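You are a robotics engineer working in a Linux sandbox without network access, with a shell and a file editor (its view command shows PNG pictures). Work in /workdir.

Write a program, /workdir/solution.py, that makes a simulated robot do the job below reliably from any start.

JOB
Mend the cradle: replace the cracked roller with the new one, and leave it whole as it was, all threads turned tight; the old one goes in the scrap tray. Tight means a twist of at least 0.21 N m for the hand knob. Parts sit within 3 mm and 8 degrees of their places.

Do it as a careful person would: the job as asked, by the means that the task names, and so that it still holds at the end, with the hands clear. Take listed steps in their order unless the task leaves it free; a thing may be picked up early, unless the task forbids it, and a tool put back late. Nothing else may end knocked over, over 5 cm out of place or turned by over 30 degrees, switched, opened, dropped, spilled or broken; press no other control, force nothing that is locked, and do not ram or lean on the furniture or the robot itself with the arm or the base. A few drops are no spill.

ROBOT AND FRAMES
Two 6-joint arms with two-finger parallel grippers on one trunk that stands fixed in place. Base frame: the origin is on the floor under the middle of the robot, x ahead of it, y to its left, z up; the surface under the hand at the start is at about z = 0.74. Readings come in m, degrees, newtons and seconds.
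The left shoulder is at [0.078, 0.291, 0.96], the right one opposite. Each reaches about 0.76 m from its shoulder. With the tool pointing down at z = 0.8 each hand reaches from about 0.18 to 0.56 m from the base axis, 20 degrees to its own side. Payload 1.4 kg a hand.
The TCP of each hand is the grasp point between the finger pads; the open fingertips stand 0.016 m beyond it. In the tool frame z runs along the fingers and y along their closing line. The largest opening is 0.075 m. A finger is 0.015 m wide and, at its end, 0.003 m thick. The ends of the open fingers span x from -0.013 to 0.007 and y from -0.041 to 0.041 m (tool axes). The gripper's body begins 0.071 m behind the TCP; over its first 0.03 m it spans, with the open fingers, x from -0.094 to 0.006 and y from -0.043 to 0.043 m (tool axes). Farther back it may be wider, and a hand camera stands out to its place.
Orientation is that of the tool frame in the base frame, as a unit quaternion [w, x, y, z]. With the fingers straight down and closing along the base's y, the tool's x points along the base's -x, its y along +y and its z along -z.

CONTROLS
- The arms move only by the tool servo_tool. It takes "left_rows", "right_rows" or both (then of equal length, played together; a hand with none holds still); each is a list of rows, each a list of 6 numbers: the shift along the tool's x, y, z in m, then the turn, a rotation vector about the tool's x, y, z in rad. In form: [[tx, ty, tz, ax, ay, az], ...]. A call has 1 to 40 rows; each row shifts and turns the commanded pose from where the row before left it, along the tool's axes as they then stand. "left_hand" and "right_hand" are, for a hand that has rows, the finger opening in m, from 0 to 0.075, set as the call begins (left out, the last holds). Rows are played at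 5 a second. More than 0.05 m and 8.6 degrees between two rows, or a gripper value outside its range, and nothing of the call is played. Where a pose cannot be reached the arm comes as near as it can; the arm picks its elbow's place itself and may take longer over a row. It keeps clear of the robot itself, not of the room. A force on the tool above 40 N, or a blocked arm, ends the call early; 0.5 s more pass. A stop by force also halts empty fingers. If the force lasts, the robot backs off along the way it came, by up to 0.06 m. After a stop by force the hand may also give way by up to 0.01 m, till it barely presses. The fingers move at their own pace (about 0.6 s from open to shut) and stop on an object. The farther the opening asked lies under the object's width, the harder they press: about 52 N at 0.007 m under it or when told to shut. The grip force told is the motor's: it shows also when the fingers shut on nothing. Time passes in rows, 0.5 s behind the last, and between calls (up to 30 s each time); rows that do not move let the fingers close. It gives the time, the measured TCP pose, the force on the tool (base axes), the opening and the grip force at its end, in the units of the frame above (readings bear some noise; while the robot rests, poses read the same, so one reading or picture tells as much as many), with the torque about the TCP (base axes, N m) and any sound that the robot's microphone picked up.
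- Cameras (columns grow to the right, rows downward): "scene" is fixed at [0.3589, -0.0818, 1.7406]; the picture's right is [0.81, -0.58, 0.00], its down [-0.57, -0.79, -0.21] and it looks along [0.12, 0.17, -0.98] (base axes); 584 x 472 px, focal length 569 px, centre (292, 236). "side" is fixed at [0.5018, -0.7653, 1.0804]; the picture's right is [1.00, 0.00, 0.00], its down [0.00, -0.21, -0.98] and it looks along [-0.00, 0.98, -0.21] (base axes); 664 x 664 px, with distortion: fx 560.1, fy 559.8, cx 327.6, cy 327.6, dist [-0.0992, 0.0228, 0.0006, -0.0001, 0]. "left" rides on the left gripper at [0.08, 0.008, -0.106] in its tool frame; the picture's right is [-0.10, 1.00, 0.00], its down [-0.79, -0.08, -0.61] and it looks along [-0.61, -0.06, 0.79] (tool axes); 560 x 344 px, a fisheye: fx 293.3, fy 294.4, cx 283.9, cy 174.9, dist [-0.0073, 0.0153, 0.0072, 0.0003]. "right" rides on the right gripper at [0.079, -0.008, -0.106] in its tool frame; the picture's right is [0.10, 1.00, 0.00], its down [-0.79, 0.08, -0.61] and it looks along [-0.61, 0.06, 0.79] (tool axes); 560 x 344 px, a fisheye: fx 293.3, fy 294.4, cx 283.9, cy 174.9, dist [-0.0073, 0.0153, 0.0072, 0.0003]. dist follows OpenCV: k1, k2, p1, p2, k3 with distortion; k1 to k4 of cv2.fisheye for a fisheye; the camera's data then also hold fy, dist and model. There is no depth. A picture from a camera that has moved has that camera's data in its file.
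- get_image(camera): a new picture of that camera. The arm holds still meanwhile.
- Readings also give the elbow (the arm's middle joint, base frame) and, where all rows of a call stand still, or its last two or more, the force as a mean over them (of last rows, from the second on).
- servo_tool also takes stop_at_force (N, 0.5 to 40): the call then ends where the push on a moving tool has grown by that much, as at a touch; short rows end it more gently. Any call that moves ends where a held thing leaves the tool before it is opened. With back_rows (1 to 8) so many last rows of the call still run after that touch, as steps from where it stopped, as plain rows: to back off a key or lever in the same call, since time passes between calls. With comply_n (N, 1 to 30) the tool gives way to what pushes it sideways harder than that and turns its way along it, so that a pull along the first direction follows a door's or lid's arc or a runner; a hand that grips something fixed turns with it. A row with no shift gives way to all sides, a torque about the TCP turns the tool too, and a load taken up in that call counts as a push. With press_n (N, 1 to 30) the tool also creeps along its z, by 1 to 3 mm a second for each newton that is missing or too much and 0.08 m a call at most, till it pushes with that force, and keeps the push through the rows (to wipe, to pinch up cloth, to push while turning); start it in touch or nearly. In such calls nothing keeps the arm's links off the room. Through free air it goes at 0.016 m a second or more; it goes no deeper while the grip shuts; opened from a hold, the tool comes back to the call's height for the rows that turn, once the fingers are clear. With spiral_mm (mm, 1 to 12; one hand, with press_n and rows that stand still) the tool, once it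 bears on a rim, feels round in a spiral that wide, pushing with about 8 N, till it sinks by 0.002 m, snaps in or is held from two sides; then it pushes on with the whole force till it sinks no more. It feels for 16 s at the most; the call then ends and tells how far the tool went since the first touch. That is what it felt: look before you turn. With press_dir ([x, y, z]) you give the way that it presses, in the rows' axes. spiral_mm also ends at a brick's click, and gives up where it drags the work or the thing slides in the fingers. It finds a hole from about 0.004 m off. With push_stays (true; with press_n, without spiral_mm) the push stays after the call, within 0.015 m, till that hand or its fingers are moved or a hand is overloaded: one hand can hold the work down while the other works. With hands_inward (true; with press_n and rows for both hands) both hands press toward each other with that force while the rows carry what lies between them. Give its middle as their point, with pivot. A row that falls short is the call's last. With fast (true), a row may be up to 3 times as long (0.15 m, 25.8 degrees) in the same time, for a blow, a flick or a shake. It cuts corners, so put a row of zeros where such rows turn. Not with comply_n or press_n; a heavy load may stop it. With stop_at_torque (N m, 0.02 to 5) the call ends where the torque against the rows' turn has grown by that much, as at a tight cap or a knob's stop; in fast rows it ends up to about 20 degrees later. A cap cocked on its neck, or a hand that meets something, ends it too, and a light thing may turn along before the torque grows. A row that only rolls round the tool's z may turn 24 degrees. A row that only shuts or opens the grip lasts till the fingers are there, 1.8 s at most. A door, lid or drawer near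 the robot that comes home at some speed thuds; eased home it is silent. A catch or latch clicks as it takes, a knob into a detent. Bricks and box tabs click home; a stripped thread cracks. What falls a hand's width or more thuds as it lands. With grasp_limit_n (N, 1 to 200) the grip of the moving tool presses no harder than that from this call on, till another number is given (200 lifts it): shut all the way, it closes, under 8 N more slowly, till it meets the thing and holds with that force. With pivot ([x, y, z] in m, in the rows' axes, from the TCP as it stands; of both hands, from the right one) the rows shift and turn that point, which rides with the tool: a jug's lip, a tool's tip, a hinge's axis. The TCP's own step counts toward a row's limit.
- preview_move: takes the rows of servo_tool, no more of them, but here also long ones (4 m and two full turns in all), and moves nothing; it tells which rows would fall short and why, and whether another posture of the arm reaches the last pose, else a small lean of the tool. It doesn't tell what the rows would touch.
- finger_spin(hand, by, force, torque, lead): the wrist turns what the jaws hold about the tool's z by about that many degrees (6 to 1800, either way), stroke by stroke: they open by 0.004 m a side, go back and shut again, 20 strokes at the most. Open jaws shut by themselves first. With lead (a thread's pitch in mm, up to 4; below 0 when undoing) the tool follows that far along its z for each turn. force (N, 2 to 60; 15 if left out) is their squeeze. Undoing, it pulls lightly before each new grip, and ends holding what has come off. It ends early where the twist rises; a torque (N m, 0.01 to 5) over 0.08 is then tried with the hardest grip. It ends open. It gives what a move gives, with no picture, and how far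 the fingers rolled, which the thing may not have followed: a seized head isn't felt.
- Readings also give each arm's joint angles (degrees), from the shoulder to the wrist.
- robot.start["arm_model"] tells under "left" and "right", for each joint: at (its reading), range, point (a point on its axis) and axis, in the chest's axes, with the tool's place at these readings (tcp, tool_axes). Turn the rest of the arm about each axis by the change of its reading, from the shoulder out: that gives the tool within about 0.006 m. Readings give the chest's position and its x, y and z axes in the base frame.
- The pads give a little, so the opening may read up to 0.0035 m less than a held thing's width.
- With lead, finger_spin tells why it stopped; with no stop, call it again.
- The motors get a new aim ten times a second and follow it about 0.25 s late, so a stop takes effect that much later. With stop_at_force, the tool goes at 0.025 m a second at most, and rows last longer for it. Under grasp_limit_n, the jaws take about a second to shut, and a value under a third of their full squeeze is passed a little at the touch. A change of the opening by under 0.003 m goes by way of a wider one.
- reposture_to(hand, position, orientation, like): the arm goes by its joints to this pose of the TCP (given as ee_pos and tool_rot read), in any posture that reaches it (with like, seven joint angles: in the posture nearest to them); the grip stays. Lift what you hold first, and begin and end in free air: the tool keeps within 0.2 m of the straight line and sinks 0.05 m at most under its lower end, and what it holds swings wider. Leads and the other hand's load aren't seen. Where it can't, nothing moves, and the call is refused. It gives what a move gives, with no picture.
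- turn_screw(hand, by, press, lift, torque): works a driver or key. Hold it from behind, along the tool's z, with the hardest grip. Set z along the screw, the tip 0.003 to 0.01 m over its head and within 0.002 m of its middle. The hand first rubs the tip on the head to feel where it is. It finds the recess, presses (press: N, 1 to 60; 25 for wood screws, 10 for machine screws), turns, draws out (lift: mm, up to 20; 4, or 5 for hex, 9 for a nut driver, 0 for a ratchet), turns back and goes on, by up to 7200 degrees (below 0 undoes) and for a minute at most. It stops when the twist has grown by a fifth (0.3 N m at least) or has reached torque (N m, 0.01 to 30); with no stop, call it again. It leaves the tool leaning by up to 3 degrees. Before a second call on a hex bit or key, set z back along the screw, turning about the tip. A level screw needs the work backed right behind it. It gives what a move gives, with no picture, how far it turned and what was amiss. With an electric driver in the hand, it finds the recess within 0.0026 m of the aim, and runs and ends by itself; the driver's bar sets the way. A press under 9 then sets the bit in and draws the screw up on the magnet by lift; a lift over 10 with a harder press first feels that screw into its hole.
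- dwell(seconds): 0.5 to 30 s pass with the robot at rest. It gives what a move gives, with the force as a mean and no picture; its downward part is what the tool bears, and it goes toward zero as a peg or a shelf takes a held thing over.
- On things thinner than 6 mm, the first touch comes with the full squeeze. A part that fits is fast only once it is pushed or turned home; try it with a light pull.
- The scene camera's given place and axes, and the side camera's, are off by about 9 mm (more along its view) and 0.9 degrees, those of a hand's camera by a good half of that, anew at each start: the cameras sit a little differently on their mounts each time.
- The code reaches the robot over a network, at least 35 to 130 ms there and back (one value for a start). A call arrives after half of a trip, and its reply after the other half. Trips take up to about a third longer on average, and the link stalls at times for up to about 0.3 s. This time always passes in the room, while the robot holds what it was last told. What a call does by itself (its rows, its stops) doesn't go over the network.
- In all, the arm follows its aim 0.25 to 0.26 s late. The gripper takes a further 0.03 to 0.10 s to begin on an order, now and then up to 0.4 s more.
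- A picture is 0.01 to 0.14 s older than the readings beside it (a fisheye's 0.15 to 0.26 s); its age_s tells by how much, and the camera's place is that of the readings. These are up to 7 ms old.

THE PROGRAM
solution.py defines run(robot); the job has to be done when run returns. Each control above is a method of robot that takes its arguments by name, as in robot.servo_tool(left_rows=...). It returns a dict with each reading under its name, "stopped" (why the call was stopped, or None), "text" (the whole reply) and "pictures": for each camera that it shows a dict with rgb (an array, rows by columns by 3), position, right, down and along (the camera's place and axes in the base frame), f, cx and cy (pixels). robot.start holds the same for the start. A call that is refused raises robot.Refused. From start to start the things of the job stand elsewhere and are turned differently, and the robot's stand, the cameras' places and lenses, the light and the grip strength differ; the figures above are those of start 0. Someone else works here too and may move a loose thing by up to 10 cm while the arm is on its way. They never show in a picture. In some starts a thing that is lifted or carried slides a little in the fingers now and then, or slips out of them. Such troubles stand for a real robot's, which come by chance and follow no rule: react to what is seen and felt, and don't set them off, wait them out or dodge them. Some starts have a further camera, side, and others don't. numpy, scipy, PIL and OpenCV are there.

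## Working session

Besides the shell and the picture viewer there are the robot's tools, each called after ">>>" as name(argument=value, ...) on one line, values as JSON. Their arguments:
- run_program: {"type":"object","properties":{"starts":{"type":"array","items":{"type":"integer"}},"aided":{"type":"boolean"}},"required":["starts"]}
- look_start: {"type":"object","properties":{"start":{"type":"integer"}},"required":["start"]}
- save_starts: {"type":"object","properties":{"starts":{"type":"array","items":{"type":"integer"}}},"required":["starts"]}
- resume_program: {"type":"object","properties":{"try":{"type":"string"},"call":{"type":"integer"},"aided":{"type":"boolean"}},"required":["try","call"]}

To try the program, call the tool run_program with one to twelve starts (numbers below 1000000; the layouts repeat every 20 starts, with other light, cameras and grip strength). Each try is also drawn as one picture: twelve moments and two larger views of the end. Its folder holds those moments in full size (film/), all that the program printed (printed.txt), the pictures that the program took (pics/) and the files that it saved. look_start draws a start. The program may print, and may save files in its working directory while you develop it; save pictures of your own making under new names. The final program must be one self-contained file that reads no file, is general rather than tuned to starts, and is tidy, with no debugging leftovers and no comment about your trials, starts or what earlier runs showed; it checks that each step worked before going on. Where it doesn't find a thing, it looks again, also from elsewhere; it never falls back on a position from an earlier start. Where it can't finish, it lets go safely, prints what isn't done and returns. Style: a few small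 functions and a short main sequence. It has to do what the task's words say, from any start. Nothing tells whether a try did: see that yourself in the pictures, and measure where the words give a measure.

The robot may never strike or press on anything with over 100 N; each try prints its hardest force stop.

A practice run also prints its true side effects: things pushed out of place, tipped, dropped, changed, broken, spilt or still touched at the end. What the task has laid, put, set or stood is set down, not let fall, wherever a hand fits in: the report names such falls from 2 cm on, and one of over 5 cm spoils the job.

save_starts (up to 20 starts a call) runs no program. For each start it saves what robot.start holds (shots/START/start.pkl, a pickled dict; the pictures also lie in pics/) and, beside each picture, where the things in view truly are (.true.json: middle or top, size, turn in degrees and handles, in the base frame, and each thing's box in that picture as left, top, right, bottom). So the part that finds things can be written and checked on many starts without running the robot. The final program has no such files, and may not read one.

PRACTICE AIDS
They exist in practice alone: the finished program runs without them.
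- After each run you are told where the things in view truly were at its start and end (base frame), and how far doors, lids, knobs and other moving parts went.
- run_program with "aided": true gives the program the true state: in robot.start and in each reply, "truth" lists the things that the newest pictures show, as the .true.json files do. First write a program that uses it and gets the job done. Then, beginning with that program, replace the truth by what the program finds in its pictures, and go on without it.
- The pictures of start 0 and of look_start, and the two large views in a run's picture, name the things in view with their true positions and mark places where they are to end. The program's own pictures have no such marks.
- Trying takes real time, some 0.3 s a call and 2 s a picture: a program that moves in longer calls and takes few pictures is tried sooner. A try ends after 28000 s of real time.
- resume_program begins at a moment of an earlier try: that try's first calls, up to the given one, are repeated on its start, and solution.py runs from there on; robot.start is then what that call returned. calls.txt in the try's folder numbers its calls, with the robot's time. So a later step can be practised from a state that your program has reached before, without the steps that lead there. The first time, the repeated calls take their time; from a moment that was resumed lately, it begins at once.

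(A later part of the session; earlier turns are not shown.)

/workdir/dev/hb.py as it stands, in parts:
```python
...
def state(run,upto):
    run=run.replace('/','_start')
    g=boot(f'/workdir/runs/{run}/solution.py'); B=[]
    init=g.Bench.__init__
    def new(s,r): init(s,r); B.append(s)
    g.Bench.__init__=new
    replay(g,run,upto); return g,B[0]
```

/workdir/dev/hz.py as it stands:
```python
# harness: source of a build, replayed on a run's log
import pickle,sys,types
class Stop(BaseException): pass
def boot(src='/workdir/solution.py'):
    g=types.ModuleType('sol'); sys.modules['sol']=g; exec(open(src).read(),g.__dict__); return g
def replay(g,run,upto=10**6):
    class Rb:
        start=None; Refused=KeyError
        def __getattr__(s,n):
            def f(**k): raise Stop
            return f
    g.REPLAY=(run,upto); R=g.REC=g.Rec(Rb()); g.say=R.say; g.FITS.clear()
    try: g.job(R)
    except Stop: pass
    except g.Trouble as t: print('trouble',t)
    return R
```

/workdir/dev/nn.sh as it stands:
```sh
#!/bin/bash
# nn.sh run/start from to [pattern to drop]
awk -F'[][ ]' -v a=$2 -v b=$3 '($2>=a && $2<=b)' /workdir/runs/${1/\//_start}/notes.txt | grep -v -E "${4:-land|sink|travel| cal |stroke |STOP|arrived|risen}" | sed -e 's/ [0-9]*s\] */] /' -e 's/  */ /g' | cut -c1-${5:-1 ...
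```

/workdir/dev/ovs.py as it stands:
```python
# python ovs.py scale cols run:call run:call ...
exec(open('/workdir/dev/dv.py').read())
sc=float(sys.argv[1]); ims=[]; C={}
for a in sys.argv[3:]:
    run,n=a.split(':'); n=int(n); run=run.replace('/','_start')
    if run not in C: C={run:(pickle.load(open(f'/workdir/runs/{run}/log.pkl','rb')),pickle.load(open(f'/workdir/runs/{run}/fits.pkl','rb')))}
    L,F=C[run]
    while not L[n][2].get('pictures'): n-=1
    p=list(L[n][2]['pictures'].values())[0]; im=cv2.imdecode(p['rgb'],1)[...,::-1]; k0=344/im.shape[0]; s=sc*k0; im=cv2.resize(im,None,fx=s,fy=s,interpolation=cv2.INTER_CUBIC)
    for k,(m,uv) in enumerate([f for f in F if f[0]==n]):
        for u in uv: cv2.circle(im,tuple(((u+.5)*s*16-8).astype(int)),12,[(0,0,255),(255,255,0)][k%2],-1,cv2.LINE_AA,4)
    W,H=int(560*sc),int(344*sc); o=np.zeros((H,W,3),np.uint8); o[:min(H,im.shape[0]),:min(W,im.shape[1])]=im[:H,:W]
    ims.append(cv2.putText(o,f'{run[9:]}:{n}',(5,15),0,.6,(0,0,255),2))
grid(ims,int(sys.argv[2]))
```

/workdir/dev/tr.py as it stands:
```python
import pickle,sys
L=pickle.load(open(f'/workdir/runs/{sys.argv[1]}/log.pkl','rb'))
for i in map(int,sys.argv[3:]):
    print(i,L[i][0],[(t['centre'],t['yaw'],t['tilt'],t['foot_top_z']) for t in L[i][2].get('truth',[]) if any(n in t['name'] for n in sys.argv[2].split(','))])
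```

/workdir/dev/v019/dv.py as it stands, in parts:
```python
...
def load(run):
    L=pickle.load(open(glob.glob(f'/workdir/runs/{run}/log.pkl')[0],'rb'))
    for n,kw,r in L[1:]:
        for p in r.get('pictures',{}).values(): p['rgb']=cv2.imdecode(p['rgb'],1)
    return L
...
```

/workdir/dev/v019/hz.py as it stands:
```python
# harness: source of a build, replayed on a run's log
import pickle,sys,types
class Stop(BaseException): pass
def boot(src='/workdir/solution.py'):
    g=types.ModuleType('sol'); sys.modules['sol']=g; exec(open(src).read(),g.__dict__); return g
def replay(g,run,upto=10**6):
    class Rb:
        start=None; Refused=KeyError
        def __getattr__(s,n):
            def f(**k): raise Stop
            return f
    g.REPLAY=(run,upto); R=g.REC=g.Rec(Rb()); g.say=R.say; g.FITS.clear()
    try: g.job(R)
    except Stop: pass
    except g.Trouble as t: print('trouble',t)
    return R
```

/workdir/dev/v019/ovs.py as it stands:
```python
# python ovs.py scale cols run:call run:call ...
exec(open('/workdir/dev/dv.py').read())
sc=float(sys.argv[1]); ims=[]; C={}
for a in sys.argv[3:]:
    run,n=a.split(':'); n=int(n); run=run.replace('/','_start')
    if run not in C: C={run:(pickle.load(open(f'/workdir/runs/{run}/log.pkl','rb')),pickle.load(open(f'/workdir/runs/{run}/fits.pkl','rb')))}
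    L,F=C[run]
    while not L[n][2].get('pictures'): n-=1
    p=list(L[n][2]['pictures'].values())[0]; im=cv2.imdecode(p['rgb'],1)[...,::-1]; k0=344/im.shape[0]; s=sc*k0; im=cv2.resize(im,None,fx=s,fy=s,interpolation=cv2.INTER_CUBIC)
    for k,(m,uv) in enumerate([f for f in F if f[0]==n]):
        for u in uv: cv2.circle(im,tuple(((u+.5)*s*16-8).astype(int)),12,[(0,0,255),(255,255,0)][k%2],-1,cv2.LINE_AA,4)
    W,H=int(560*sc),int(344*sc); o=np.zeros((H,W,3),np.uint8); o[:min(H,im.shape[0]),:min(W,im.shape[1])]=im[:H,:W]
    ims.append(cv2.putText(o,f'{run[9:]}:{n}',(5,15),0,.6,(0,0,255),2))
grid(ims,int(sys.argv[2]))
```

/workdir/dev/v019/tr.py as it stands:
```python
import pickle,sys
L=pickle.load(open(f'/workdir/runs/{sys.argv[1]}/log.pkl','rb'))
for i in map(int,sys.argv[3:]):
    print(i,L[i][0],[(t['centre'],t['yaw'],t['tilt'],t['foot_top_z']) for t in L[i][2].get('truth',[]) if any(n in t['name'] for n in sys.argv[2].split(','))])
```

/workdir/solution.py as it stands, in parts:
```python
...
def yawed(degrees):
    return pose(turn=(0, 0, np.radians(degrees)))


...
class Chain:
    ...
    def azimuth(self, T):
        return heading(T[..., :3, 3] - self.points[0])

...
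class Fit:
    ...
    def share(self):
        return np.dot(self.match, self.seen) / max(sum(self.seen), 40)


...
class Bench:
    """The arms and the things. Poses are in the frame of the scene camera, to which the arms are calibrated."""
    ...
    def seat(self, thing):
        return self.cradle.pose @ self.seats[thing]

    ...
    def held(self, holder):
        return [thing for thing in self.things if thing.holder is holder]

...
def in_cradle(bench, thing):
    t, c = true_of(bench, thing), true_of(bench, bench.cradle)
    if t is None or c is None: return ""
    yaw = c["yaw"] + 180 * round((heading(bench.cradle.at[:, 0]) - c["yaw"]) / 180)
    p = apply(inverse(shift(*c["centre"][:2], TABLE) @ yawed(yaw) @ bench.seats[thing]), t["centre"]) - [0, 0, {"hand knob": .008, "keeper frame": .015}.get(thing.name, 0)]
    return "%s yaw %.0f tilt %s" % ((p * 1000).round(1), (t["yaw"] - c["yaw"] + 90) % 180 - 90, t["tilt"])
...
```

View /workdir/v/a.png

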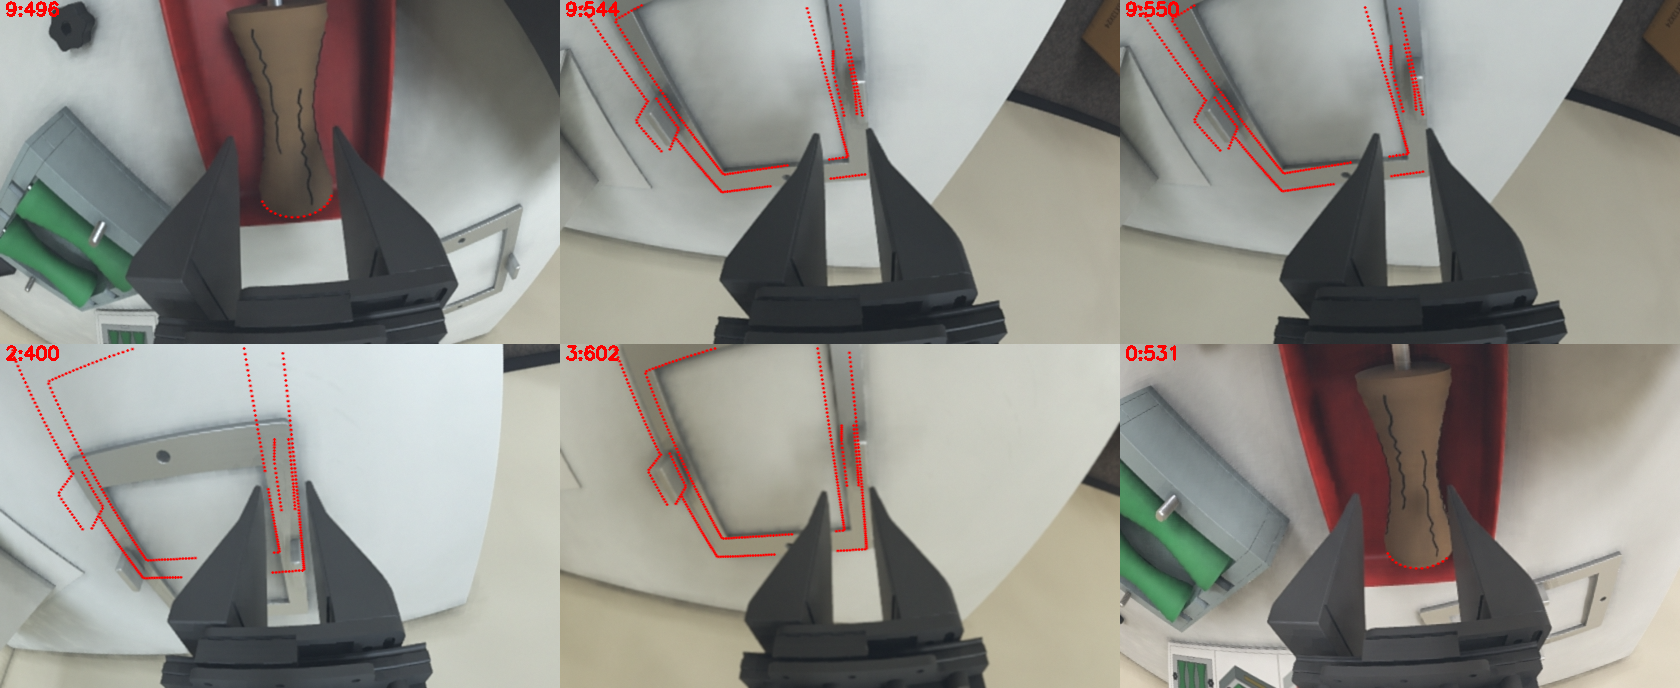

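```bash
cd /workdir/dev; echo "== 8"; ./nn.sh 020/8 498 530 "sink|travel| cal |stroke |STOP|arrived|risen|find (cradle|scrap|crack)"; grep -E "laid hand|look hand" ../runs/020_start8/notes.txt | head -4| cut -c1-130;  echo "== 13"; ./nn.sh 020/13 655 700 "sink|travel| cal |stroke |STOP|arrived|risen|find (cradle|scrap|crack)"
```

```text
== 8
[499] hand keeper frame 0.92 248 [ 0.17 -0.1 0.01 -0.04 -1.13 -0.07]
[499] look cradle 0.76 282 [-0.82 0.38 0.64 0.2 0.52 -0.26]
[499] down [5.58 3.99] true [-0.6 0.8 4. ] yaw 0 tilt 0
[502] put [-1.1 1.7 0. ] yaw 0 tilt 0
[502] STEP start_thread
[502] plan turn the hand knob 0.0
[502] strokes left 0 -125.0 55.0
[502] plan reach the hand knob 0.0
[502] take hand knob left [-0.97 -0.26 21.5 ] tool z [-0. 0. -1.] | truth-me [ 5. -2.] yaw 75 foot 0.740 tilt 0
[505] look hand knob 0.92 72 [-1.67 -2.23 0.45 0. -0. 0. ]
[506] land [-3.67 -6.68 3.3 -1.18 -0.28 -0.1 ] q3 106
[507] land [ 0.07 -2.32 0.98 -0.73 -0.28 0.21] q3 106
[509] look hand knob 0.89 72 [ 2.12 1.96 0.26 -0. 0. 0. ]
[510] land [-0.85 -0.63 -0.14 0.07 0.11 -0.02] q3 107
[511] width 0.0 | truth-me [21. 94.] yaw 77 foot 0.740 tilt 0
[511] TROUBLE the fingers are not on the hand knob
[511] STEP start_thread
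[517] find hand knob 0.03 1.80 z -0 | truth-me [ 0. -5.] yaw -41 foot 0.740 tilt 0
[517] find hand knob 0.03 0.00
[517] find hand knob 0.4 1.84 z -0 | truth-me [-0. -2.] yaw -12 foot 0.740 tilt 0
[517] plan turn the hand knob 0.0
[517] strokes left 0 -125.0 55.0
[517] plan reach the hand knob 2.4
[517] take hand knob left [ 0.87 -0.5 21.5 ] tool z [-0. 0. -1.] | truth-me [-0. -2.] yaw -12 foot 0.740 tilt 0
[520] look hand knob 0.86 72 [-3.42 0.53 0.07 0. 0. -0. ]
[521] land [-0.4 1.06 11.17 0.76 -0.49 0.2 ] q3 115
[522] land [-0.26 2.07 10.09 0.84 -0.63 0.04] q3 116
[523] land [-0.24 1.85 9.6 0.36 -0.11 0.46] q3 116
[524] land [ 0.12 2.46 9.02 0.77 -0.29 -0.17] q3 116
[527] look hand knob 0.86 72 [ 0.55 1.41 -0.98 -0. -0. -0. ]
[529] short [ -0.8 10.04 4.11 -13.17 -1.86 -0.5 ]
[529] TROUBLE the left arm stopped in row 8 (left hand): the force on the tool passed its limit at 40 N (the readings are from after the stop); the co
[529] STEP start_thread
[210 560s]    laid hand knob dz 3.2 | truth-me [-1.  3.] yaw 50 foot 0.740 tilt 0
[213 562s]    look hand knob 0.97 67 [0.22 2.42 1.72 0.   0.   0.  ]
[334 780s]    laid hand knob dz 0.1 | truth-me [ 6. -2.] yaw 75 foot 0.740 tilt 0
[338 784s]    look hand knob 0.97 72 [ 1.03  0.23  0.51 -0.    0.   -0.  ]
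== 13
[655] land [ 4.04 -1.6 3.87 -0.36 -0.82 0.38] q3 106
[656] land [ 0.91 -0.74 0.31 -0.51 -0.09 0.15] q3 106
[658] look hand knob 0.87 82 [ 1.98 -0.63 -0.52 -0. -0. -0. ]
[659] land [ 1.46 0.87 3.45 0.09 -0.24 0.1 ] q3 99
[660] land [ 0.86 -0.89 0.58 -0.15 -0.13 0.03] q3 99
[661] width 0.0297 | truth-me [-18. 4.] yaw 15 foot 0.740 tilt 0
[663] land [-1.9 0.22 -2.08 0.28 0.35 0.27] q3 99
[666] hand hand knob 0.85 66 [ 0.65 0.17 0.54 0.03 -1.65 -0.05]
[666] lifted | truth-me [-18. 4.] yaw 15 foot 0.772 tilt 1
[669] hand hand knob 0.73 60 [-0.93 0.15 1.88 0.07 -0.57 0.02]
[669] look cradle 0.80 257 [ 2.73 1.1 2.67 -0.26 -0.37 -0.02]
[670] land [-2.38 0.35 -1.86 -0.44 0.36 -0.28] q3 66
[672] hand hand knob 0.59 59 [-0.24 0.07 0.31 0.1 -0.21 -0.1 ]
[672] look cradle 0.80 264 [ 1.05 -1.44 -0.07 0.03 0.06 -0.24]
[673] land [ 0.45 -1.1 -1.46 0.02 -0.15 0.07] q3 66
[675] hand hand knob 0.65 49 [-5.72 -0.01 -0.2 0.97 33.53 -0.41]
[675] look cradle 0.79 252 [ 0.48 -0.29 -0.1 0.01 -0.09 0.06]
[676] land [-0.56 -0.07 -2.07 -0.18 0.66 0.4 ] q3 103
[677] land [-0.13 0.52 -0.08 0.15 0.06 0.17] q3 103
[677] above [-0.17 0.58 17.93 0.15 0.06 0.17] true [ 2.9 5. 20. ] yaw 7 tilt 31
[685] hand hand knob 0.00 0 [ 0. -0. -0. 0. 0. -0.]
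[685] TROUBLE the hand knob has slid in the fingers
[685] STEP start_thread
[691] pull 8.0
[694] pull 16.4
[697] pull 26.4
[698] TROUBLE no hand can put the hand knob aside
[698] STEP start_thread
```

```bash
cd /workdir/dev; python tr.py 020_start13 knob 672 675 677 685 | cut -c1-220; echo "== 3"; ./nn.sh 020/3 700 1012 "land|sink|travel| cal |stroke |STOP|arrived|risen|find|look|plan|pull" 120 | head -48; python ovs.py 1 3 020/13:666 020/13:669 020/13:672 020/13:675 020/13:685 020/8:527
```

```text
672 get_image [([0.431, 0.098, 0.813], -58.0, 0, [0.805, 0.821]), ([0.582, -0.031, 0.834], -30.0, 3, [0.825, 0.843])]
675 get_image [([0.431, 0.098, 0.813], -58.0, 0, [0.805, 0.821]), ([0.585, -0.035, 0.826], -30.0, 3, [0.817, 0.835])]
677 servo_tool [([0.431, 0.098, 0.813], -58.0, 0, [0.805, 0.821]), ([0.586, -0.031, 0.826], -31.0, 31, [0.809, 0.842])]
685 get_image [([0.431, 0.098, 0.813], -58.0, 0, [0.805, 0.821]), ([0.587, -0.03, 0.82], -31.0, 32, [0.803, 0.837])]
== 3
[711] hand hand knob 0.84 43 [ 0.17 -0.02 -0.06 -0.11 -0.1 -0.03]
[715] hand hand knob 1.00 43 [ 0.02 -0.02 0.09 -0.09 -0.31 0.02]
[719] hand hand knob 1.00 43 [-0.07 0.05 0.03 -0.01 -0.08 0.01]
[725] above [-0.41 -0.44 16.71 -0.09 0.17 -0. ] true [ 4.9 -1. 18. ] yaw 84 tilt 0
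[730] hand hand knob 1.00 43 [-0.07 -0.01 0.01 0.06 0.07 0.02]
[730] down [-2.41 1.67 4.78] perp 0.3 true [ 5. -2. 13.] yaw 84 tilt 1
[741] sweep 10 0.7 of 9.9 dz -0.2
[743] swept true [ 3.9 -1.1 13. ] yaw 84 tilt 1
[744] turned true [ 1.9 -1.3 13. ] yaw -3 tilt 1
[760] hand hand knob 0.79 42 [ 0.03 -0.07 -0.05 -0.08 0.37 0.03]
[764] hand hand knob 1.00 43 [ 0.06 0.07 0.07 -0.12 -0.42 0.01]
[767] hand hand knob 0.98 43 [ 0.01 -0.03 0.01 0.07 -0.18 0.02]
[773] above [ 0.33 -0.01 19.25 0.03 -0.43 -0.07] true [ 4.2 -3.1 20. ] yaw 84 tilt 1
[778] hand hand knob 1.00 42 [ 0.08 -0.03 -0.14 -0. -0.09 0.02]
[778] down [-2.59 3.67 4.93] perp 1.6 true [ 5.3 -4. 13. ] yaw 84 tilt 1
[789] sweep 10 0.8 of 11.2 dz -0.7
[791] swept true [ 4.2 -3.1 13. ] yaw 84 tilt 1
[792] turned true [ 0.8 -0.5 7. ] yaw -3 tilt 0
[803] STEP start_thread
[803] strokes left 35 -60.0 0.0
[803] take hand knob left [ 5.41 -0. 19.48] tool z [ 0.29 -0.49 -0.82] | truth-me [-4. 9.] yaw -10 foot 0.740 tilt 0
[815] width 0.0305 | truth-me [-1. 6.] yaw -11 foot 0.740 tilt 0
[819] hand hand knob 0.85 55 [ 0.2 0.03 1.44 -0.19 -0.56 0.07]
[819] lifted | truth-me [-3. 7.] yaw -11 foot 0.767 tilt 1
[822] hand hand knob 0.81 47 [-0.81 -0.32 3.12 0.16 -4.15 0.1 ]
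[825] hand hand knob 0.80 50 [ 0.01 -0.07 -0.36 -0.05 0.82 0.06]
[829] hand hand knob 0.85 46 [-2.2 -0.08 5.14 0.25 -4.08 0.03]
[835] above [-0.35 0.63 16.33 0.22 0.12 -0.08] true [11.8 -4. 21. ] yaw -30 tilt 8
[841] hand hand knob 0.83 47 [-0.14 -0.19 -0.1 -0.35 0.78 0.11]
[841] down [-1.97 1.7 -1.5 ] perp 2.7 true [ 9.7 -3.3 10. ] yaw -30 tilt 8
[852] sweep 10 0.7 of 9.5 dz -0.7
[854] swept true [ 9.7 -3.3 10. ] yaw -30 tilt 8
[855] turned true [ 8.1 -6.5 8. ] yaw -62 tilt 2
[873] hand hand knob 0.83 46 [-0.61 -0.14 1.49 0.02 -1.3 0.09]
[878] hand hand knob 0.74 50 [-0.47 -0.22 1.89 -0.03 -1.33 0.15]
[882] hand hand knob 0.81 48 [ 0.18 -0.19 -0.26 -0.43 0.15 0.24]
[888] above [ 3.78 -1.65 25.85 -0.51 -0.85 0.1 ] true [ 9.7 -3.3 32. ] yaw -31 tilt 8
[896] hand hand knob 0.71 48 [-0.62 -0.18 -0.42 -0.04 1.11 0.18]
[896] down [ 0.27 -0.7 -3.02] perp 2.2 true [ 9.7 -3.3 10. ] yaw -31 tilt 9
[907] sweep 10 2.0 of 6.4 dz -0.2
[909] swept true [ 9.5 -1.3 10. ] yaw -32 tilt 9
[910] turned true [ 9. -5.4 8. ] yaw -64 tilt 2
[922] hand hand knob 0.73 48 [ 0.63 0.08 -0.6 -0.05 0. -0.01]
[926] hand hand knob 0.71 48 [ 0.23 0.03 -0.46 -0.27 0.19 0.05]
[930] hand hand knob 0.77 48 [ 0.37 -0.05 -0.27 -0.46 -0.21 0.12]
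[933] above [-0.06 0.24 17.81 0.18 -0.21 -0.08] true [10.9 -5.1 23. ] yaw -33 tilt 8
[939] hand hand knob 0.78 46 [-0.35 0.19 -0.19 -0.48 0.78 -0.02]
[939] down [-0.66 1.85 -2.35] perp 3.1 true [ 9.8 -4.3 10. ] yaw -33 tilt 8
```

View /workdir/v/a.png

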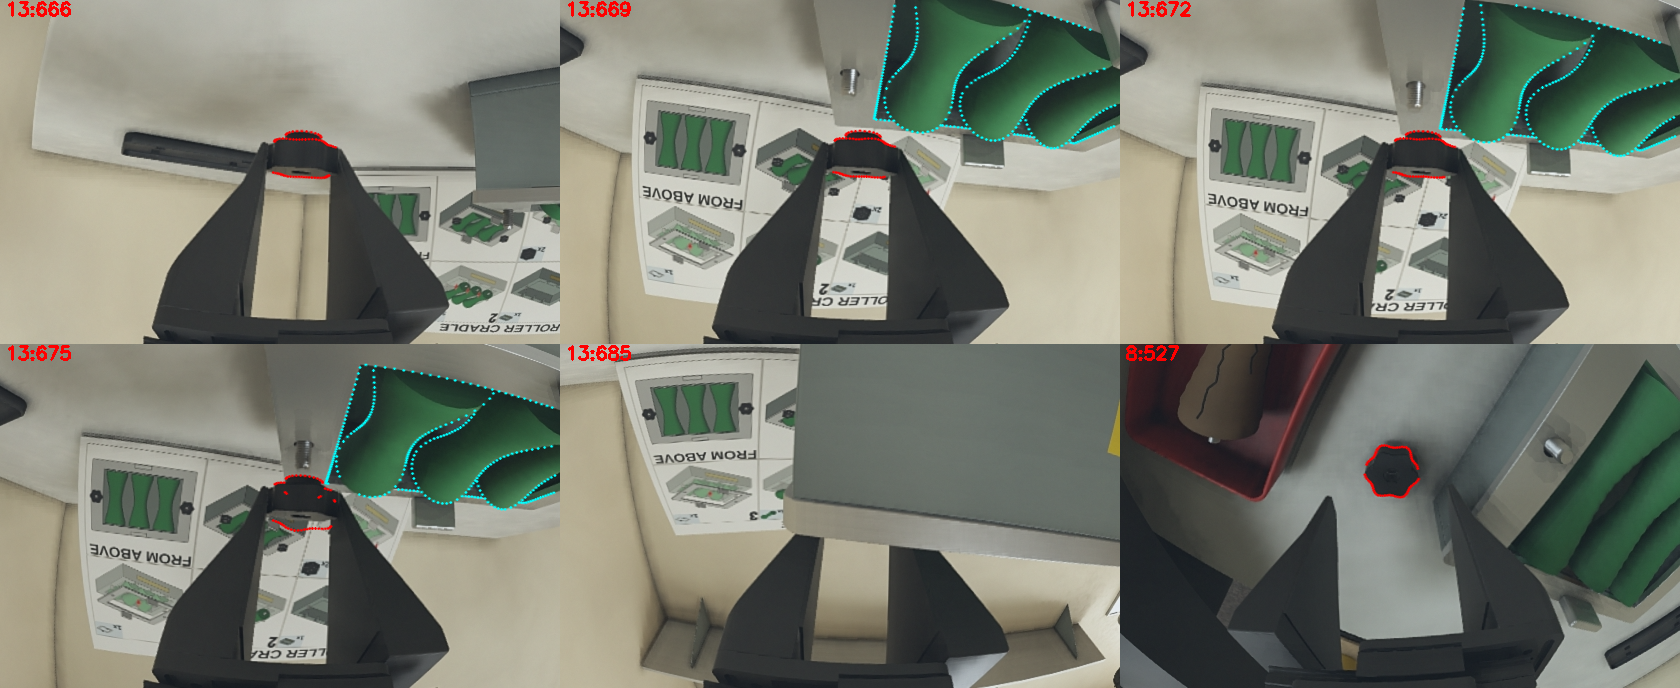

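```bash
cd /workdir/dev; cat > t3.py <<'E'
from hz import *
import numpy as np,os,sys
os.chdir('/tmp')
def go(run):
    run=run.replace('/','_start'); g=boot(f'/workdir/runs/{run}/solution.py'); S={}; out=[]
    inverse,shift,pose,placed=g.inverse,g.shift,g.pose,g.placed
    RAY=pose((0,0,0.012),(0,np.radians(-34),0))
    rf=g.reach_for; lk=g.Bench.look; tk=g.track; sg=g.sight; last={}
    def sight(view,expected,parts,doubt,span=0):
        f=sg(view,expected,parts,doubt,span)
        if parts[0].shape is g.LOBES and doubt[0]==0.01: last['free']=sg(view,f.pose,parts,(.01,.01,.01,0,0,0)).pose
        return f
    def reach_for(bench,arm,thing,grasp):
        rf(bench,arm,thing,grasp)
        if thing in bench.knobs and thing.holder is None:
            S.clear(); S['n']=0
            for k,P in (('meas',thing.pose),('free',shift(*last['free'][:3,3]-thing.pose[:3,3])@thing.pose)):
                e=(inverse(P@grasp)@arm.pose)[:3,3]; S[k]=inverse(grasp@shift(e[0],0,e[2]))
            S['nom']=inverse(grasp); S['tilt']=np.degrees(np.arccos(-arm.pose[2,2]))
    def track(view,arm,load):
        tk(view,arm,load)
        if load.name=='hand knob' and S:
            for k in('nom','meas','free'):
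                f=sg(view,arm.pose@RAY,placed(inverse(RAY)@S[k],load.parts),(.003,.0007,.0003,.5,.5,.5)); S[k]=inverse(arm.pose)@f.pose@inverse(RAY)@S[k]; S['share']=f.share()
    def look(bench,arm,thing=None,span=15):
        lk(bench,arm,thing,span)
        for kn in bench.held(arm):
            if kn in bench.knobs and thing is bench.cradle and S:
                t=g.in_cradle(bench,kn)
                if not t: continue
                p=np.array([float(x) for x in t[1:t.index("]")].split()]); o=g.yawed(arm.true.azimuth(bench.seat(kn)))[:3,:3]
                true=o.T@bench.cradle.at[:3,:3]@p
                E=[o.T@((arm.pose@a)[:3,3]-bench.seat(kn)[:3,3])*1000-true for a in(kn.at,S['nom'],S['meas'],S['free'])]
                if S['n']==0: out.append((S['tilt'],[],[]))
                S['n']+=1; out[-1][1].append(E); out[-1][2].append(S['share'])
    g.reach_for,g.Bench.look,g.track,g.sight=reach_for,look,track,sight
    g.print=lambda *a:None
    try: replay(g,run)
    except AssertionError as e: print(e)
    for tilt,E,sh in out:
        E=np.array(E); f=lambda a:' '.join('%5.1f'%x for x in a)
        print(run[:3],run[9:],'tilt %2.0f n %2d share %.2f'%(tilt,len(E),min(sh)),'| radial old/nom/meas/free first',f(E[1:4,:,0].mean(0)),'| last',f(E[-3:,:,0].mean(0)),'| lat',f(E[:,:,1].mean(0)[[2]]),'z',f(E[1:4,:,2].mean(0)),flush=True)
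for r in sys.argv[1:]: go(r)
E
(python t3.py 020/3 020/0 020/13 020/6 019/12 019/2 > /tmp/a.txt 2>&1 &) ; python t3.py 020/2 020/4 019/1 019/3 019/8 019/17 > /tmp/b.txt 2>&1; sleep 20; cat /tmp/a.txt /tmp/b.txt | cut -c1-190
```

```text
replay differs at 773: servo_tool dwell
020 3 tilt  0 n 11 share 0.77 | radial old/nom/meas/free first   1.7   0.7   1.0   1.5 | last   1.7   0.8   1.0   1.5 | lat   0.3 z  -1.2   0.2  -0.1  -0.8
replay differs at 556: dwell servo_tool
020 13 tilt  0 n  4 share 0.51 | radial old/nom/meas/free first   0.4   0.4   0.3   0.0 | last   0.4   0.4   0.3   0.0 | lat  -0.5 z  -0.1   0.1   0.2   0.6
020 13 tilt 45 n  3 share 0.62 | radial old/nom/meas/free first   0.9   1.9   1.1   1.6 | last   1.9   1.8   1.1   1.6 | lat   0.0 z   0.5  -0.1   0.0  -0.1
020 2 tilt 30 n  4 share 0.91 | radial old/nom/meas/free first   1.0   1.0   0.5   0.6 | last   1.0   1.0   0.5   0.6 | lat   0.9 z   0.6   0.5   0.8   0.8
020 2 tilt  0 n  4 share 0.94 | radial old/nom/meas/free first   0.4   0.6   0.3   0.7 | last   0.4   0.6   0.3   0.7 | lat  -0.2 z   1.1   1.0   1.4   0.8
replay differs at 475: servo_tool dwell
trouble something is in the way of the left hand
019 1 tilt 35 n 12 share 0.80 | radial old/nom/meas/free first   1.1  -0.2  -0.6  -0.3 | last   1.0  -1.3  -1.6  -1.4 | lat  -0.2 z   0.2   0.8   0.9   0.8
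replay differs at 302: servo_tool dwell
019 3 tilt 35 n  2 share 0.61 | radial old/nom/meas/free first   4.0   0.9   0.6   0.2 | last   4.0   1.1   0.8   0.4 | lat   1.2 z  -1.7  -0.2  -0.1   0.1
trouble something is in the way of the left hand
019 8 tilt 35 n 15 share 0.61 | radial old/nom/meas/free first   2.0  -1.6  -2.4  -0.6 | last   1.3  -2.4  -3.3  -1.5 | lat   0.1 z   0.0   1.4   1.8   1.1
019 8 tilt 35 n 13 share 0.66 | radial old/nom/meas/free first   1.0  -1.0  -0.5  -0.7 | last   1.2  -1.6  -1.1  -1.3 | lat  -0.2 z   0.1   0.9   0.7   0.8
019 8 tilt 35 n  5 share 0.73 | radial old/nom/meas/free first   0.9  -1.3   0.3  -0.0 | last   1.0  -1.5  -0.0  -0.3 | lat  -0.3 z   0.0   0.9   0.4   0.5
replay differs at 353: dwell servo_tool
019 17 tilt 30 n 14 share 0.96 | radial old/nom/meas/free first   1.7   0.7   0.9   0.7 | last   1.2   0.5   0.6   0.4 | lat   0.3 z  -0.9  -0.4  -0.5  -0.4
019 17 tilt 30 n  9 share 0.98 | radial old/nom/meas/free first   1.4   1.2   0.8   0.5 | last   1.4   1.3   0.9   0.7 | lat   0.3 z  -0.4  -0.4  -0.1  -0.0
```

```bash
cd /workdir/dev; echo "== 11"; ./nn.sh 020/11 120 135 "sink| cal |STOP|arrived|risen|find"; ./nn.sh 020/11 468 506 "land|sink|travel| cal |stroke |STOP|arrived|find (cradle|scrap|hand|keeper|new)"; echo "== 15";  ./nn.sh 020/15 310 358 "sink|travel| cal |stroke |STOP|arrived|find (cradle|scrap|hand|keeper|new)"
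```

```text
== 11
[121] stroke 0.0291 [ 0.5 0.87 -3.84 -0.81 -0.45 -0.38] true [ 0.2 -0.4 3. ] yaw -54 tilt 0
[124] land [ 1.42 0.12 -2.01 0.29 -0.21 -0.11] q3 35
[126] stroke 0.0303 [ 0.93 1.57 -1.81 0.17 -0.45 -0.96] true [ 0.2 -0.4 3. ] yaw 6 tilt 0
[130] short [ 0.89 0.55 1.97 -3.4 1.52 1.23]
[130] TROUBLE the right arm stopped in row 5 (right hand): the force on the tool passed its limit at 40 N (the readings are from after the stop); the 
[130] STEP unscrew
[131] travel right [862.7 0. 28.41] [ 98.2 -516.66 1020. ]
[133] plan turn the hand knob 7.2
[133] strokes right 40 -10.0 50.0
[133] travel right [866.07 0. 30. ] [559.87 -6.53 866.07]
[471] look cradle 0.85 485 [ 0.18 0.54 -0.15 -0.05 -1.06 0.16]
[475] look cradle 0.85 475 [-0.53 0.1 -0. -0.04 0.11 -0. ]
[479] width 0.0352 | truth-me [ 6. -7.] yaw -0 foot 0.752 tilt 16
[480] risen [ 0.9 1.27 -3.85 -0.32 0.16 -0.17]
[484] hand cracked roller 0.36 69 [-3.55 0.23 -4.87 -0.31 0.37 -0.11]
[484] TROUBLE the cracked roller has slid in the fingers
[484] STEP scrap_old_roller
[487] pull 15.9
[490] pull 12.4
[492] short [ 0.42 -1.21 -2.06 1.85 0.85 0.72]
[492] TROUBLE the right arm stopped in row 5 (right hand): the held thing left the tool; the commanded pose is now the measured one
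[492] STEP scrap_old_roller
[497] find cracked roller 0.03 1.57 z 57 | truth-me [ 4. -7.] yaw -1 foot 0.752 tilt 24
[497] plan carry the cracked roller to its place 1.7
[497] take cracked roller right [-0. 15.04 5.47] tool z [ 0.04 0.26 -0.97] | truth-me [ 4. -7.] yaw -1 foot 0.752 tilt 24
[500] look cracked roller 0.38 69 [ 1.14 -6.43 -2.97 -3.05 0.48 -2.46]
[500] TROUBLE the cracked roller is not where it was
[500] STEP scrap_old_roller
[503] find cracked roller 0.03 1.67 z 57 | truth-me [ 4. -7.] yaw -1 foot 0.752 tilt 24
[503] plan carry the cracked roller to its place 1.6
[503] take cracked roller right [-0. 15.04 5.47] tool z [ 0.04 0.26 -0.97] | truth-me [ 4. -7.] yaw -1 foot 0.752 tilt 24
[506] look cracked roller 0.42 69 [ 1.84 -6.84 -3.8 -3.22 0.51 -2.66]
[506] TROUBLE the cracked roller is not where it was
[506] STEP scrap_old_roller
== 15
[313] look cradle 0.92 509 [ 0.71 -1.6 0.2 -0.7 -0.12 0.05]
[314] land [-0.84 1.79 -3.43 0.2 0.3 -0.05] q3 49
[317] look cradle 0.86 470 [-0.43 -0.92 0.15 -0.2 0.01 0.06]
[318] land [-0.51 0.81 -1.19 0.27 -0.11 -0.05] q3 52
[319] width 0.0322 | truth-me [ 23. -14.] yaw 1 foot 0.752 tilt 15
[320] risen [ 0.34 1.68 -4.68 0.56 0.43 0.32]
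[321] land [-4.2 3.21 -2.18 0.72 1.13 0.07] q3 47
[322] land [-2.96 1.57 -9.47 0.52 0.77 0.31] q3 48
[324] short [ 0.7 2.41 1.38 -0.87 -0.18 1.09]
[324] TROUBLE the left arm stopped in row 9 (left hand): the held thing left the tool; the commanded pose is now the measured one
[324] STEP scrap_old_roller
[330] find cracked roller 0.03 1.45 z 57 | truth-me [ 24. -16.] yaw 12 foot 0.751 tilt 27
[330] plan carry the cracked roller to its place 1.6
[330] take cracked roller left [-0. 3.04 5.47] tool z [ 0.24 0.11 -0.97] | truth-me [ 24. -16.] yaw 12 foot 0.751 tilt 27
[334] look cracked roller 0.39 80 [-5.64 0.26 -1.78 -1.66 3.71 -0.48]
[334] TROUBLE the cracked roller is not where it was
[334] STEP scrap_old_roller
[338] find cracked roller 0.03 1.51 z 57 | truth-me [ 24. -16.] yaw 12 foot 0.751 tilt 27
[338] plan carry the cracked roller to its place 1.6
[338] take cracked roller left [-0. 3.04 5.47] tool z [ 0.24 0.1 -0.97] | truth-me [ 24. -16.] yaw 12 foot 0.751 tilt 27
[342] look cracked roller 0.43 87 [ 2.32 1.45 -1.51 -3.88 8.79 2.47]
[342] TROUBLE the cracked roller is not where it was
[342] STEP scrap_old_roller
[346] find cracked roller 0.03 1.50 z 57 | truth-me [ 24. -15.] yaw 12 foot 0.751 tilt 27
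[346] plan carry the cracked roller to its place 1.6
[346] take cracked roller left [-0. 3.04 5.47] tool z [ 0.24 0.1 -0.97] | truth-me [ 24. -15.] yaw 12 foot 0.751 tilt 27
[350] look cracked roller 0.55 88 [ 1.63 0.25 -0.82 -4.15 9.46 2.53]
[351] land [-1.73 0.67 -6.1 0.35 0.07 0.09] q3 17
[353] look cracked roller 0.85 100 [ 0.75 -1.92 5.46 -1.82 4.62 2.28]
[354] land [-2.54 2.48 -2.29 -0.69 -0.51 0.42] q3 18
[355] land [-3.21 2.55 -3.07 -0.54 -0.42 0.28] q3 17
[356] land [-4.61 5.16 -6.13 -0.15 0.26 0.15] q3 18
[357] land [ -6.47 6.49 -17.45 0.92 0.62 0.2 ] q3 17
[357] TROUBLE something is in the way of the left hand
[357] STEP scrap_old_roller
```

```bash
cd /workdir/dev && ls && wc -l head.py geo.py chain.py arm.py shapes.py fitting.py things.py top.py eye.py bench.py plans.py moves.py knobs.py job.py rec.py && cat head.py geo.py chain.py
```

```text
arm.py
bench.py
build.sh
bundle.py
chain.py
coll.py
dry.py
dv.py
ed.py
err.pkl
ev.py
ex1.py
ex10.py
ex11.py
ex12.py
ex13.py
ex2.py
ex3.py
ex4.py
ex5.py
ex6.py
ex7.py
ex8.py
ex9.py
exl.py
exlib.py
eye.py
f1.py
fake.py
fing.py
fitting.py
fr.pkl
fr.py
fr2.py
geo.py
hb.py
head.py
hz.py
ih.py
ik.py
job.py
k1.py
kin.py
knobs.py
l1.py
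lint.py
m1.py
m2.py
mk.sh
mont.py
moves.py
nn.sh
ov.py
ovs.py
parked.pkl
plan.py
plans.py
r1.py
reach.py
reach2.py
rec.py
res.py
rp.py
s1.py
scenes.pkl
shapes.py
t1.py
t10.py
t11.py
t12.py
t13.py
t14.py
t15.py
t16.py
t17.py
t18.py
t2.py
t3.py
t4.py
t5.py
t6.py
t7.py
t8.py
t9.py
things.py
top.py
tr.py
u1.py
u10.py
u2.py
u3.py
u4.py
u5.py
u6.py
u7.py
u8.py
u9.py
v0.py
v012
v013
v016
v019
v1.py
w1.py
w2.py
w3.py
w4.py
w5.py
w6.py
x1.py
x2.py
x3.py
x4.py
z1.py
   10 head.py
   48 geo.py
   61 chain.py
  194 arm.py
  119 shapes.py
  160 fitting.py
  126 things.py
   90 top.py
   68 eye.py
  119 bench.py
   92 plans.py
  245 moves.py
  111 knobs.py
  152 job.py
   66 rec.py
 1661 total
from contextlib import suppress
from dataclasses import dataclass, replace
from itertools import accumulate, combinations, product

import cv2
import numpy as np
from scipy import ndimage, optimize
from scipy.spatial.transform import Rotation

UP = np.array([0.0, 0.0, 1.0])

# ------------------------------------------------------------------ poses

def pose(xyz=(0, 0, 0), turn=(0, 0, 0)):
    """4x4 pose from a place and a rotation vector."""
    T = np.eye(4)
    T[:3, :3] = cv2.Rodrigues(np.array(turn, float))[0]
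    T[:3, 3] = xyz
    return T


def shift(x=0.0, y=0.0, z=0.0):
    return pose((x, y, z))


def yawed(degrees):
    return pose(turn=(0, 0, np.radians(degrees)))


def pointing(towards, tilt=0.0, lean=0.0):
    """A tool that points down, tilted about its closing line towards a heading and leant sideways (degrees)."""
    return yawed(towards) @ pose(turn=np.radians([lean, -tilt, 0])) @ np.diag([-1.0, 1, -1, 1])


def inverse(T):
    return np.linalg.inv(T)


def rotvec(T):
    return Rotation.from_matrix(T[..., :3, :3].reshape(-1, 3, 3)).as_rotvec().reshape(T.shape[:-2] + (3,))


def apply(T, points):
    return np.asarray(points) @ np.swapaxes(T[..., :3, :3], -1, -2) + (T[:3, 3] if T.ndim == 2 else T[..., None, :3, 3])


def heading(vector):
    return np.degrees(np.arctan2(vector[..., 1], vector[..., 0]))


def unit(v):
    return v / np.maximum(np.linalg.norm(v, axis=-1, keepdims=True), 1e-12)


def upright(T, z):
    """T stood level at the height z."""
    return shift(*T[:2, 3], z) @ yawed(heading(T[:, 1]) - 90)


# ------------------------------------------------------------------ kinematics

JOINTS = [0, 1, 3, 4, 5, 6]


class Chain:
    """An arm's kinematics, for one posture or many at once."""

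    def __init__(self, start, side):
        model, chest = start["arm_model"][side], np.array(start["chest position"])
        self.rest, self.limits = np.radians(model["at"])[JOINTS], np.radians(model["range"])[JOINTS].T + [[0.07], [-0.07]]
        self.limits[0, 2] = np.radians(23)     # short of the straight elbow
        self.axes, self.points = unit(np.array(model["axis"])[JOINTS]), np.array(model["point"])[JOINTS] + chest
        self.base, self.tool = np.eye(4), pose(model["tcp"] + chest, rotvec(np.array(model["tool_axes"]).T))
        self.twists = np.zeros((6, 4, 4))
        self.twists[:, :3, :3] = np.cross(np.eye(3), self.axes[:, None])
        self.twists[:, :3, 3] = np.cross(self.points, self.axes)

    def links(self, q):
        """The motion of each link from where it is in the model's posture."""
        angle = (q - self.rest)[..., None, None]
        turns = np.eye(4) + np.sin(angle) * self.twists + (1 - np.cos(angle)) * (self.twists @ self.twists)
        return np.stack(list(accumulate(np.moveaxis(turns, -3, 0), np.matmul, initial=self.base))[1:], axis=-3)

    def forward(self, q):
        return self.links(q)[..., 5, :, :] @ self.tool

    def azimuth(self, T):
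        return heading(T[..., :3, 3] - self.points[0])

    def linearise(self, T, q):
        """What the tool is short of the pose T, as a shift and a turn, and each joint's effect on the tool."""
        links = self.links(q)
        now = links[..., 5, :, :] @ self.tool
        axes, points = (np.einsum("...jab,jb->...ja", links[..., :3, :3], v) for v in (self.axes, self.points))
        rates = np.concatenate([np.cross(axes, now[..., None, :3, 3] - points - links[..., :3, 3]), axes], axis=-1)
        return np.concatenate([(T - now)[..., :3, 3], rotvec(T @ inverse(now))], axis=-1), rates

    def step(self, T, q, damping):
        """The small change of the posture q that brings the tool nearer to the pose T."""
        miss, rates = (x * np.repeat([1, 0.2], 3) for x in self.linearise(T, q))
        return np.linalg.solve(rates @ rates.T + damping ** 2 * np.eye(6), rates @ miss)

    def solve(self, T, q=None, beyond=0.0):
        """The postures that come nearest to the tool poses T, and whether they reach them. Out of reach, the
        orientation gives way first."""
        if q is None:
            q = np.radians([0, 40, 80, 50, 90, 0] + np.multiply.outer(self.azimuth(T), np.eye(6)[0] * self.axes[0, 2]))
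        low, high = self.limits + [[-beyond], [beyond]]
        weight = np.repeat([1, 0.05], 3)
        for _ in range(14):
            miss, rates = (x * weight for x in self.linearise(T, q))
            if abs(miss).max() < 1e-6:
                break
            for _ in range(2):
                step = np.linalg.solve(rates @ np.swapaxes(rates, -1, -2) + 2e-6 * np.eye(6), rates @ miss[..., None])[..., 0]
                rates = rates * ~((q <= low) & (step < 0) | (q >= high) & (step > 0))[..., None]
            q = np.clip(q + step / np.maximum(1, abs(step).max(-1, keepdims=True) / 0.5), low, high)
        return q, abs(miss).max(-1) < 2e-4
```

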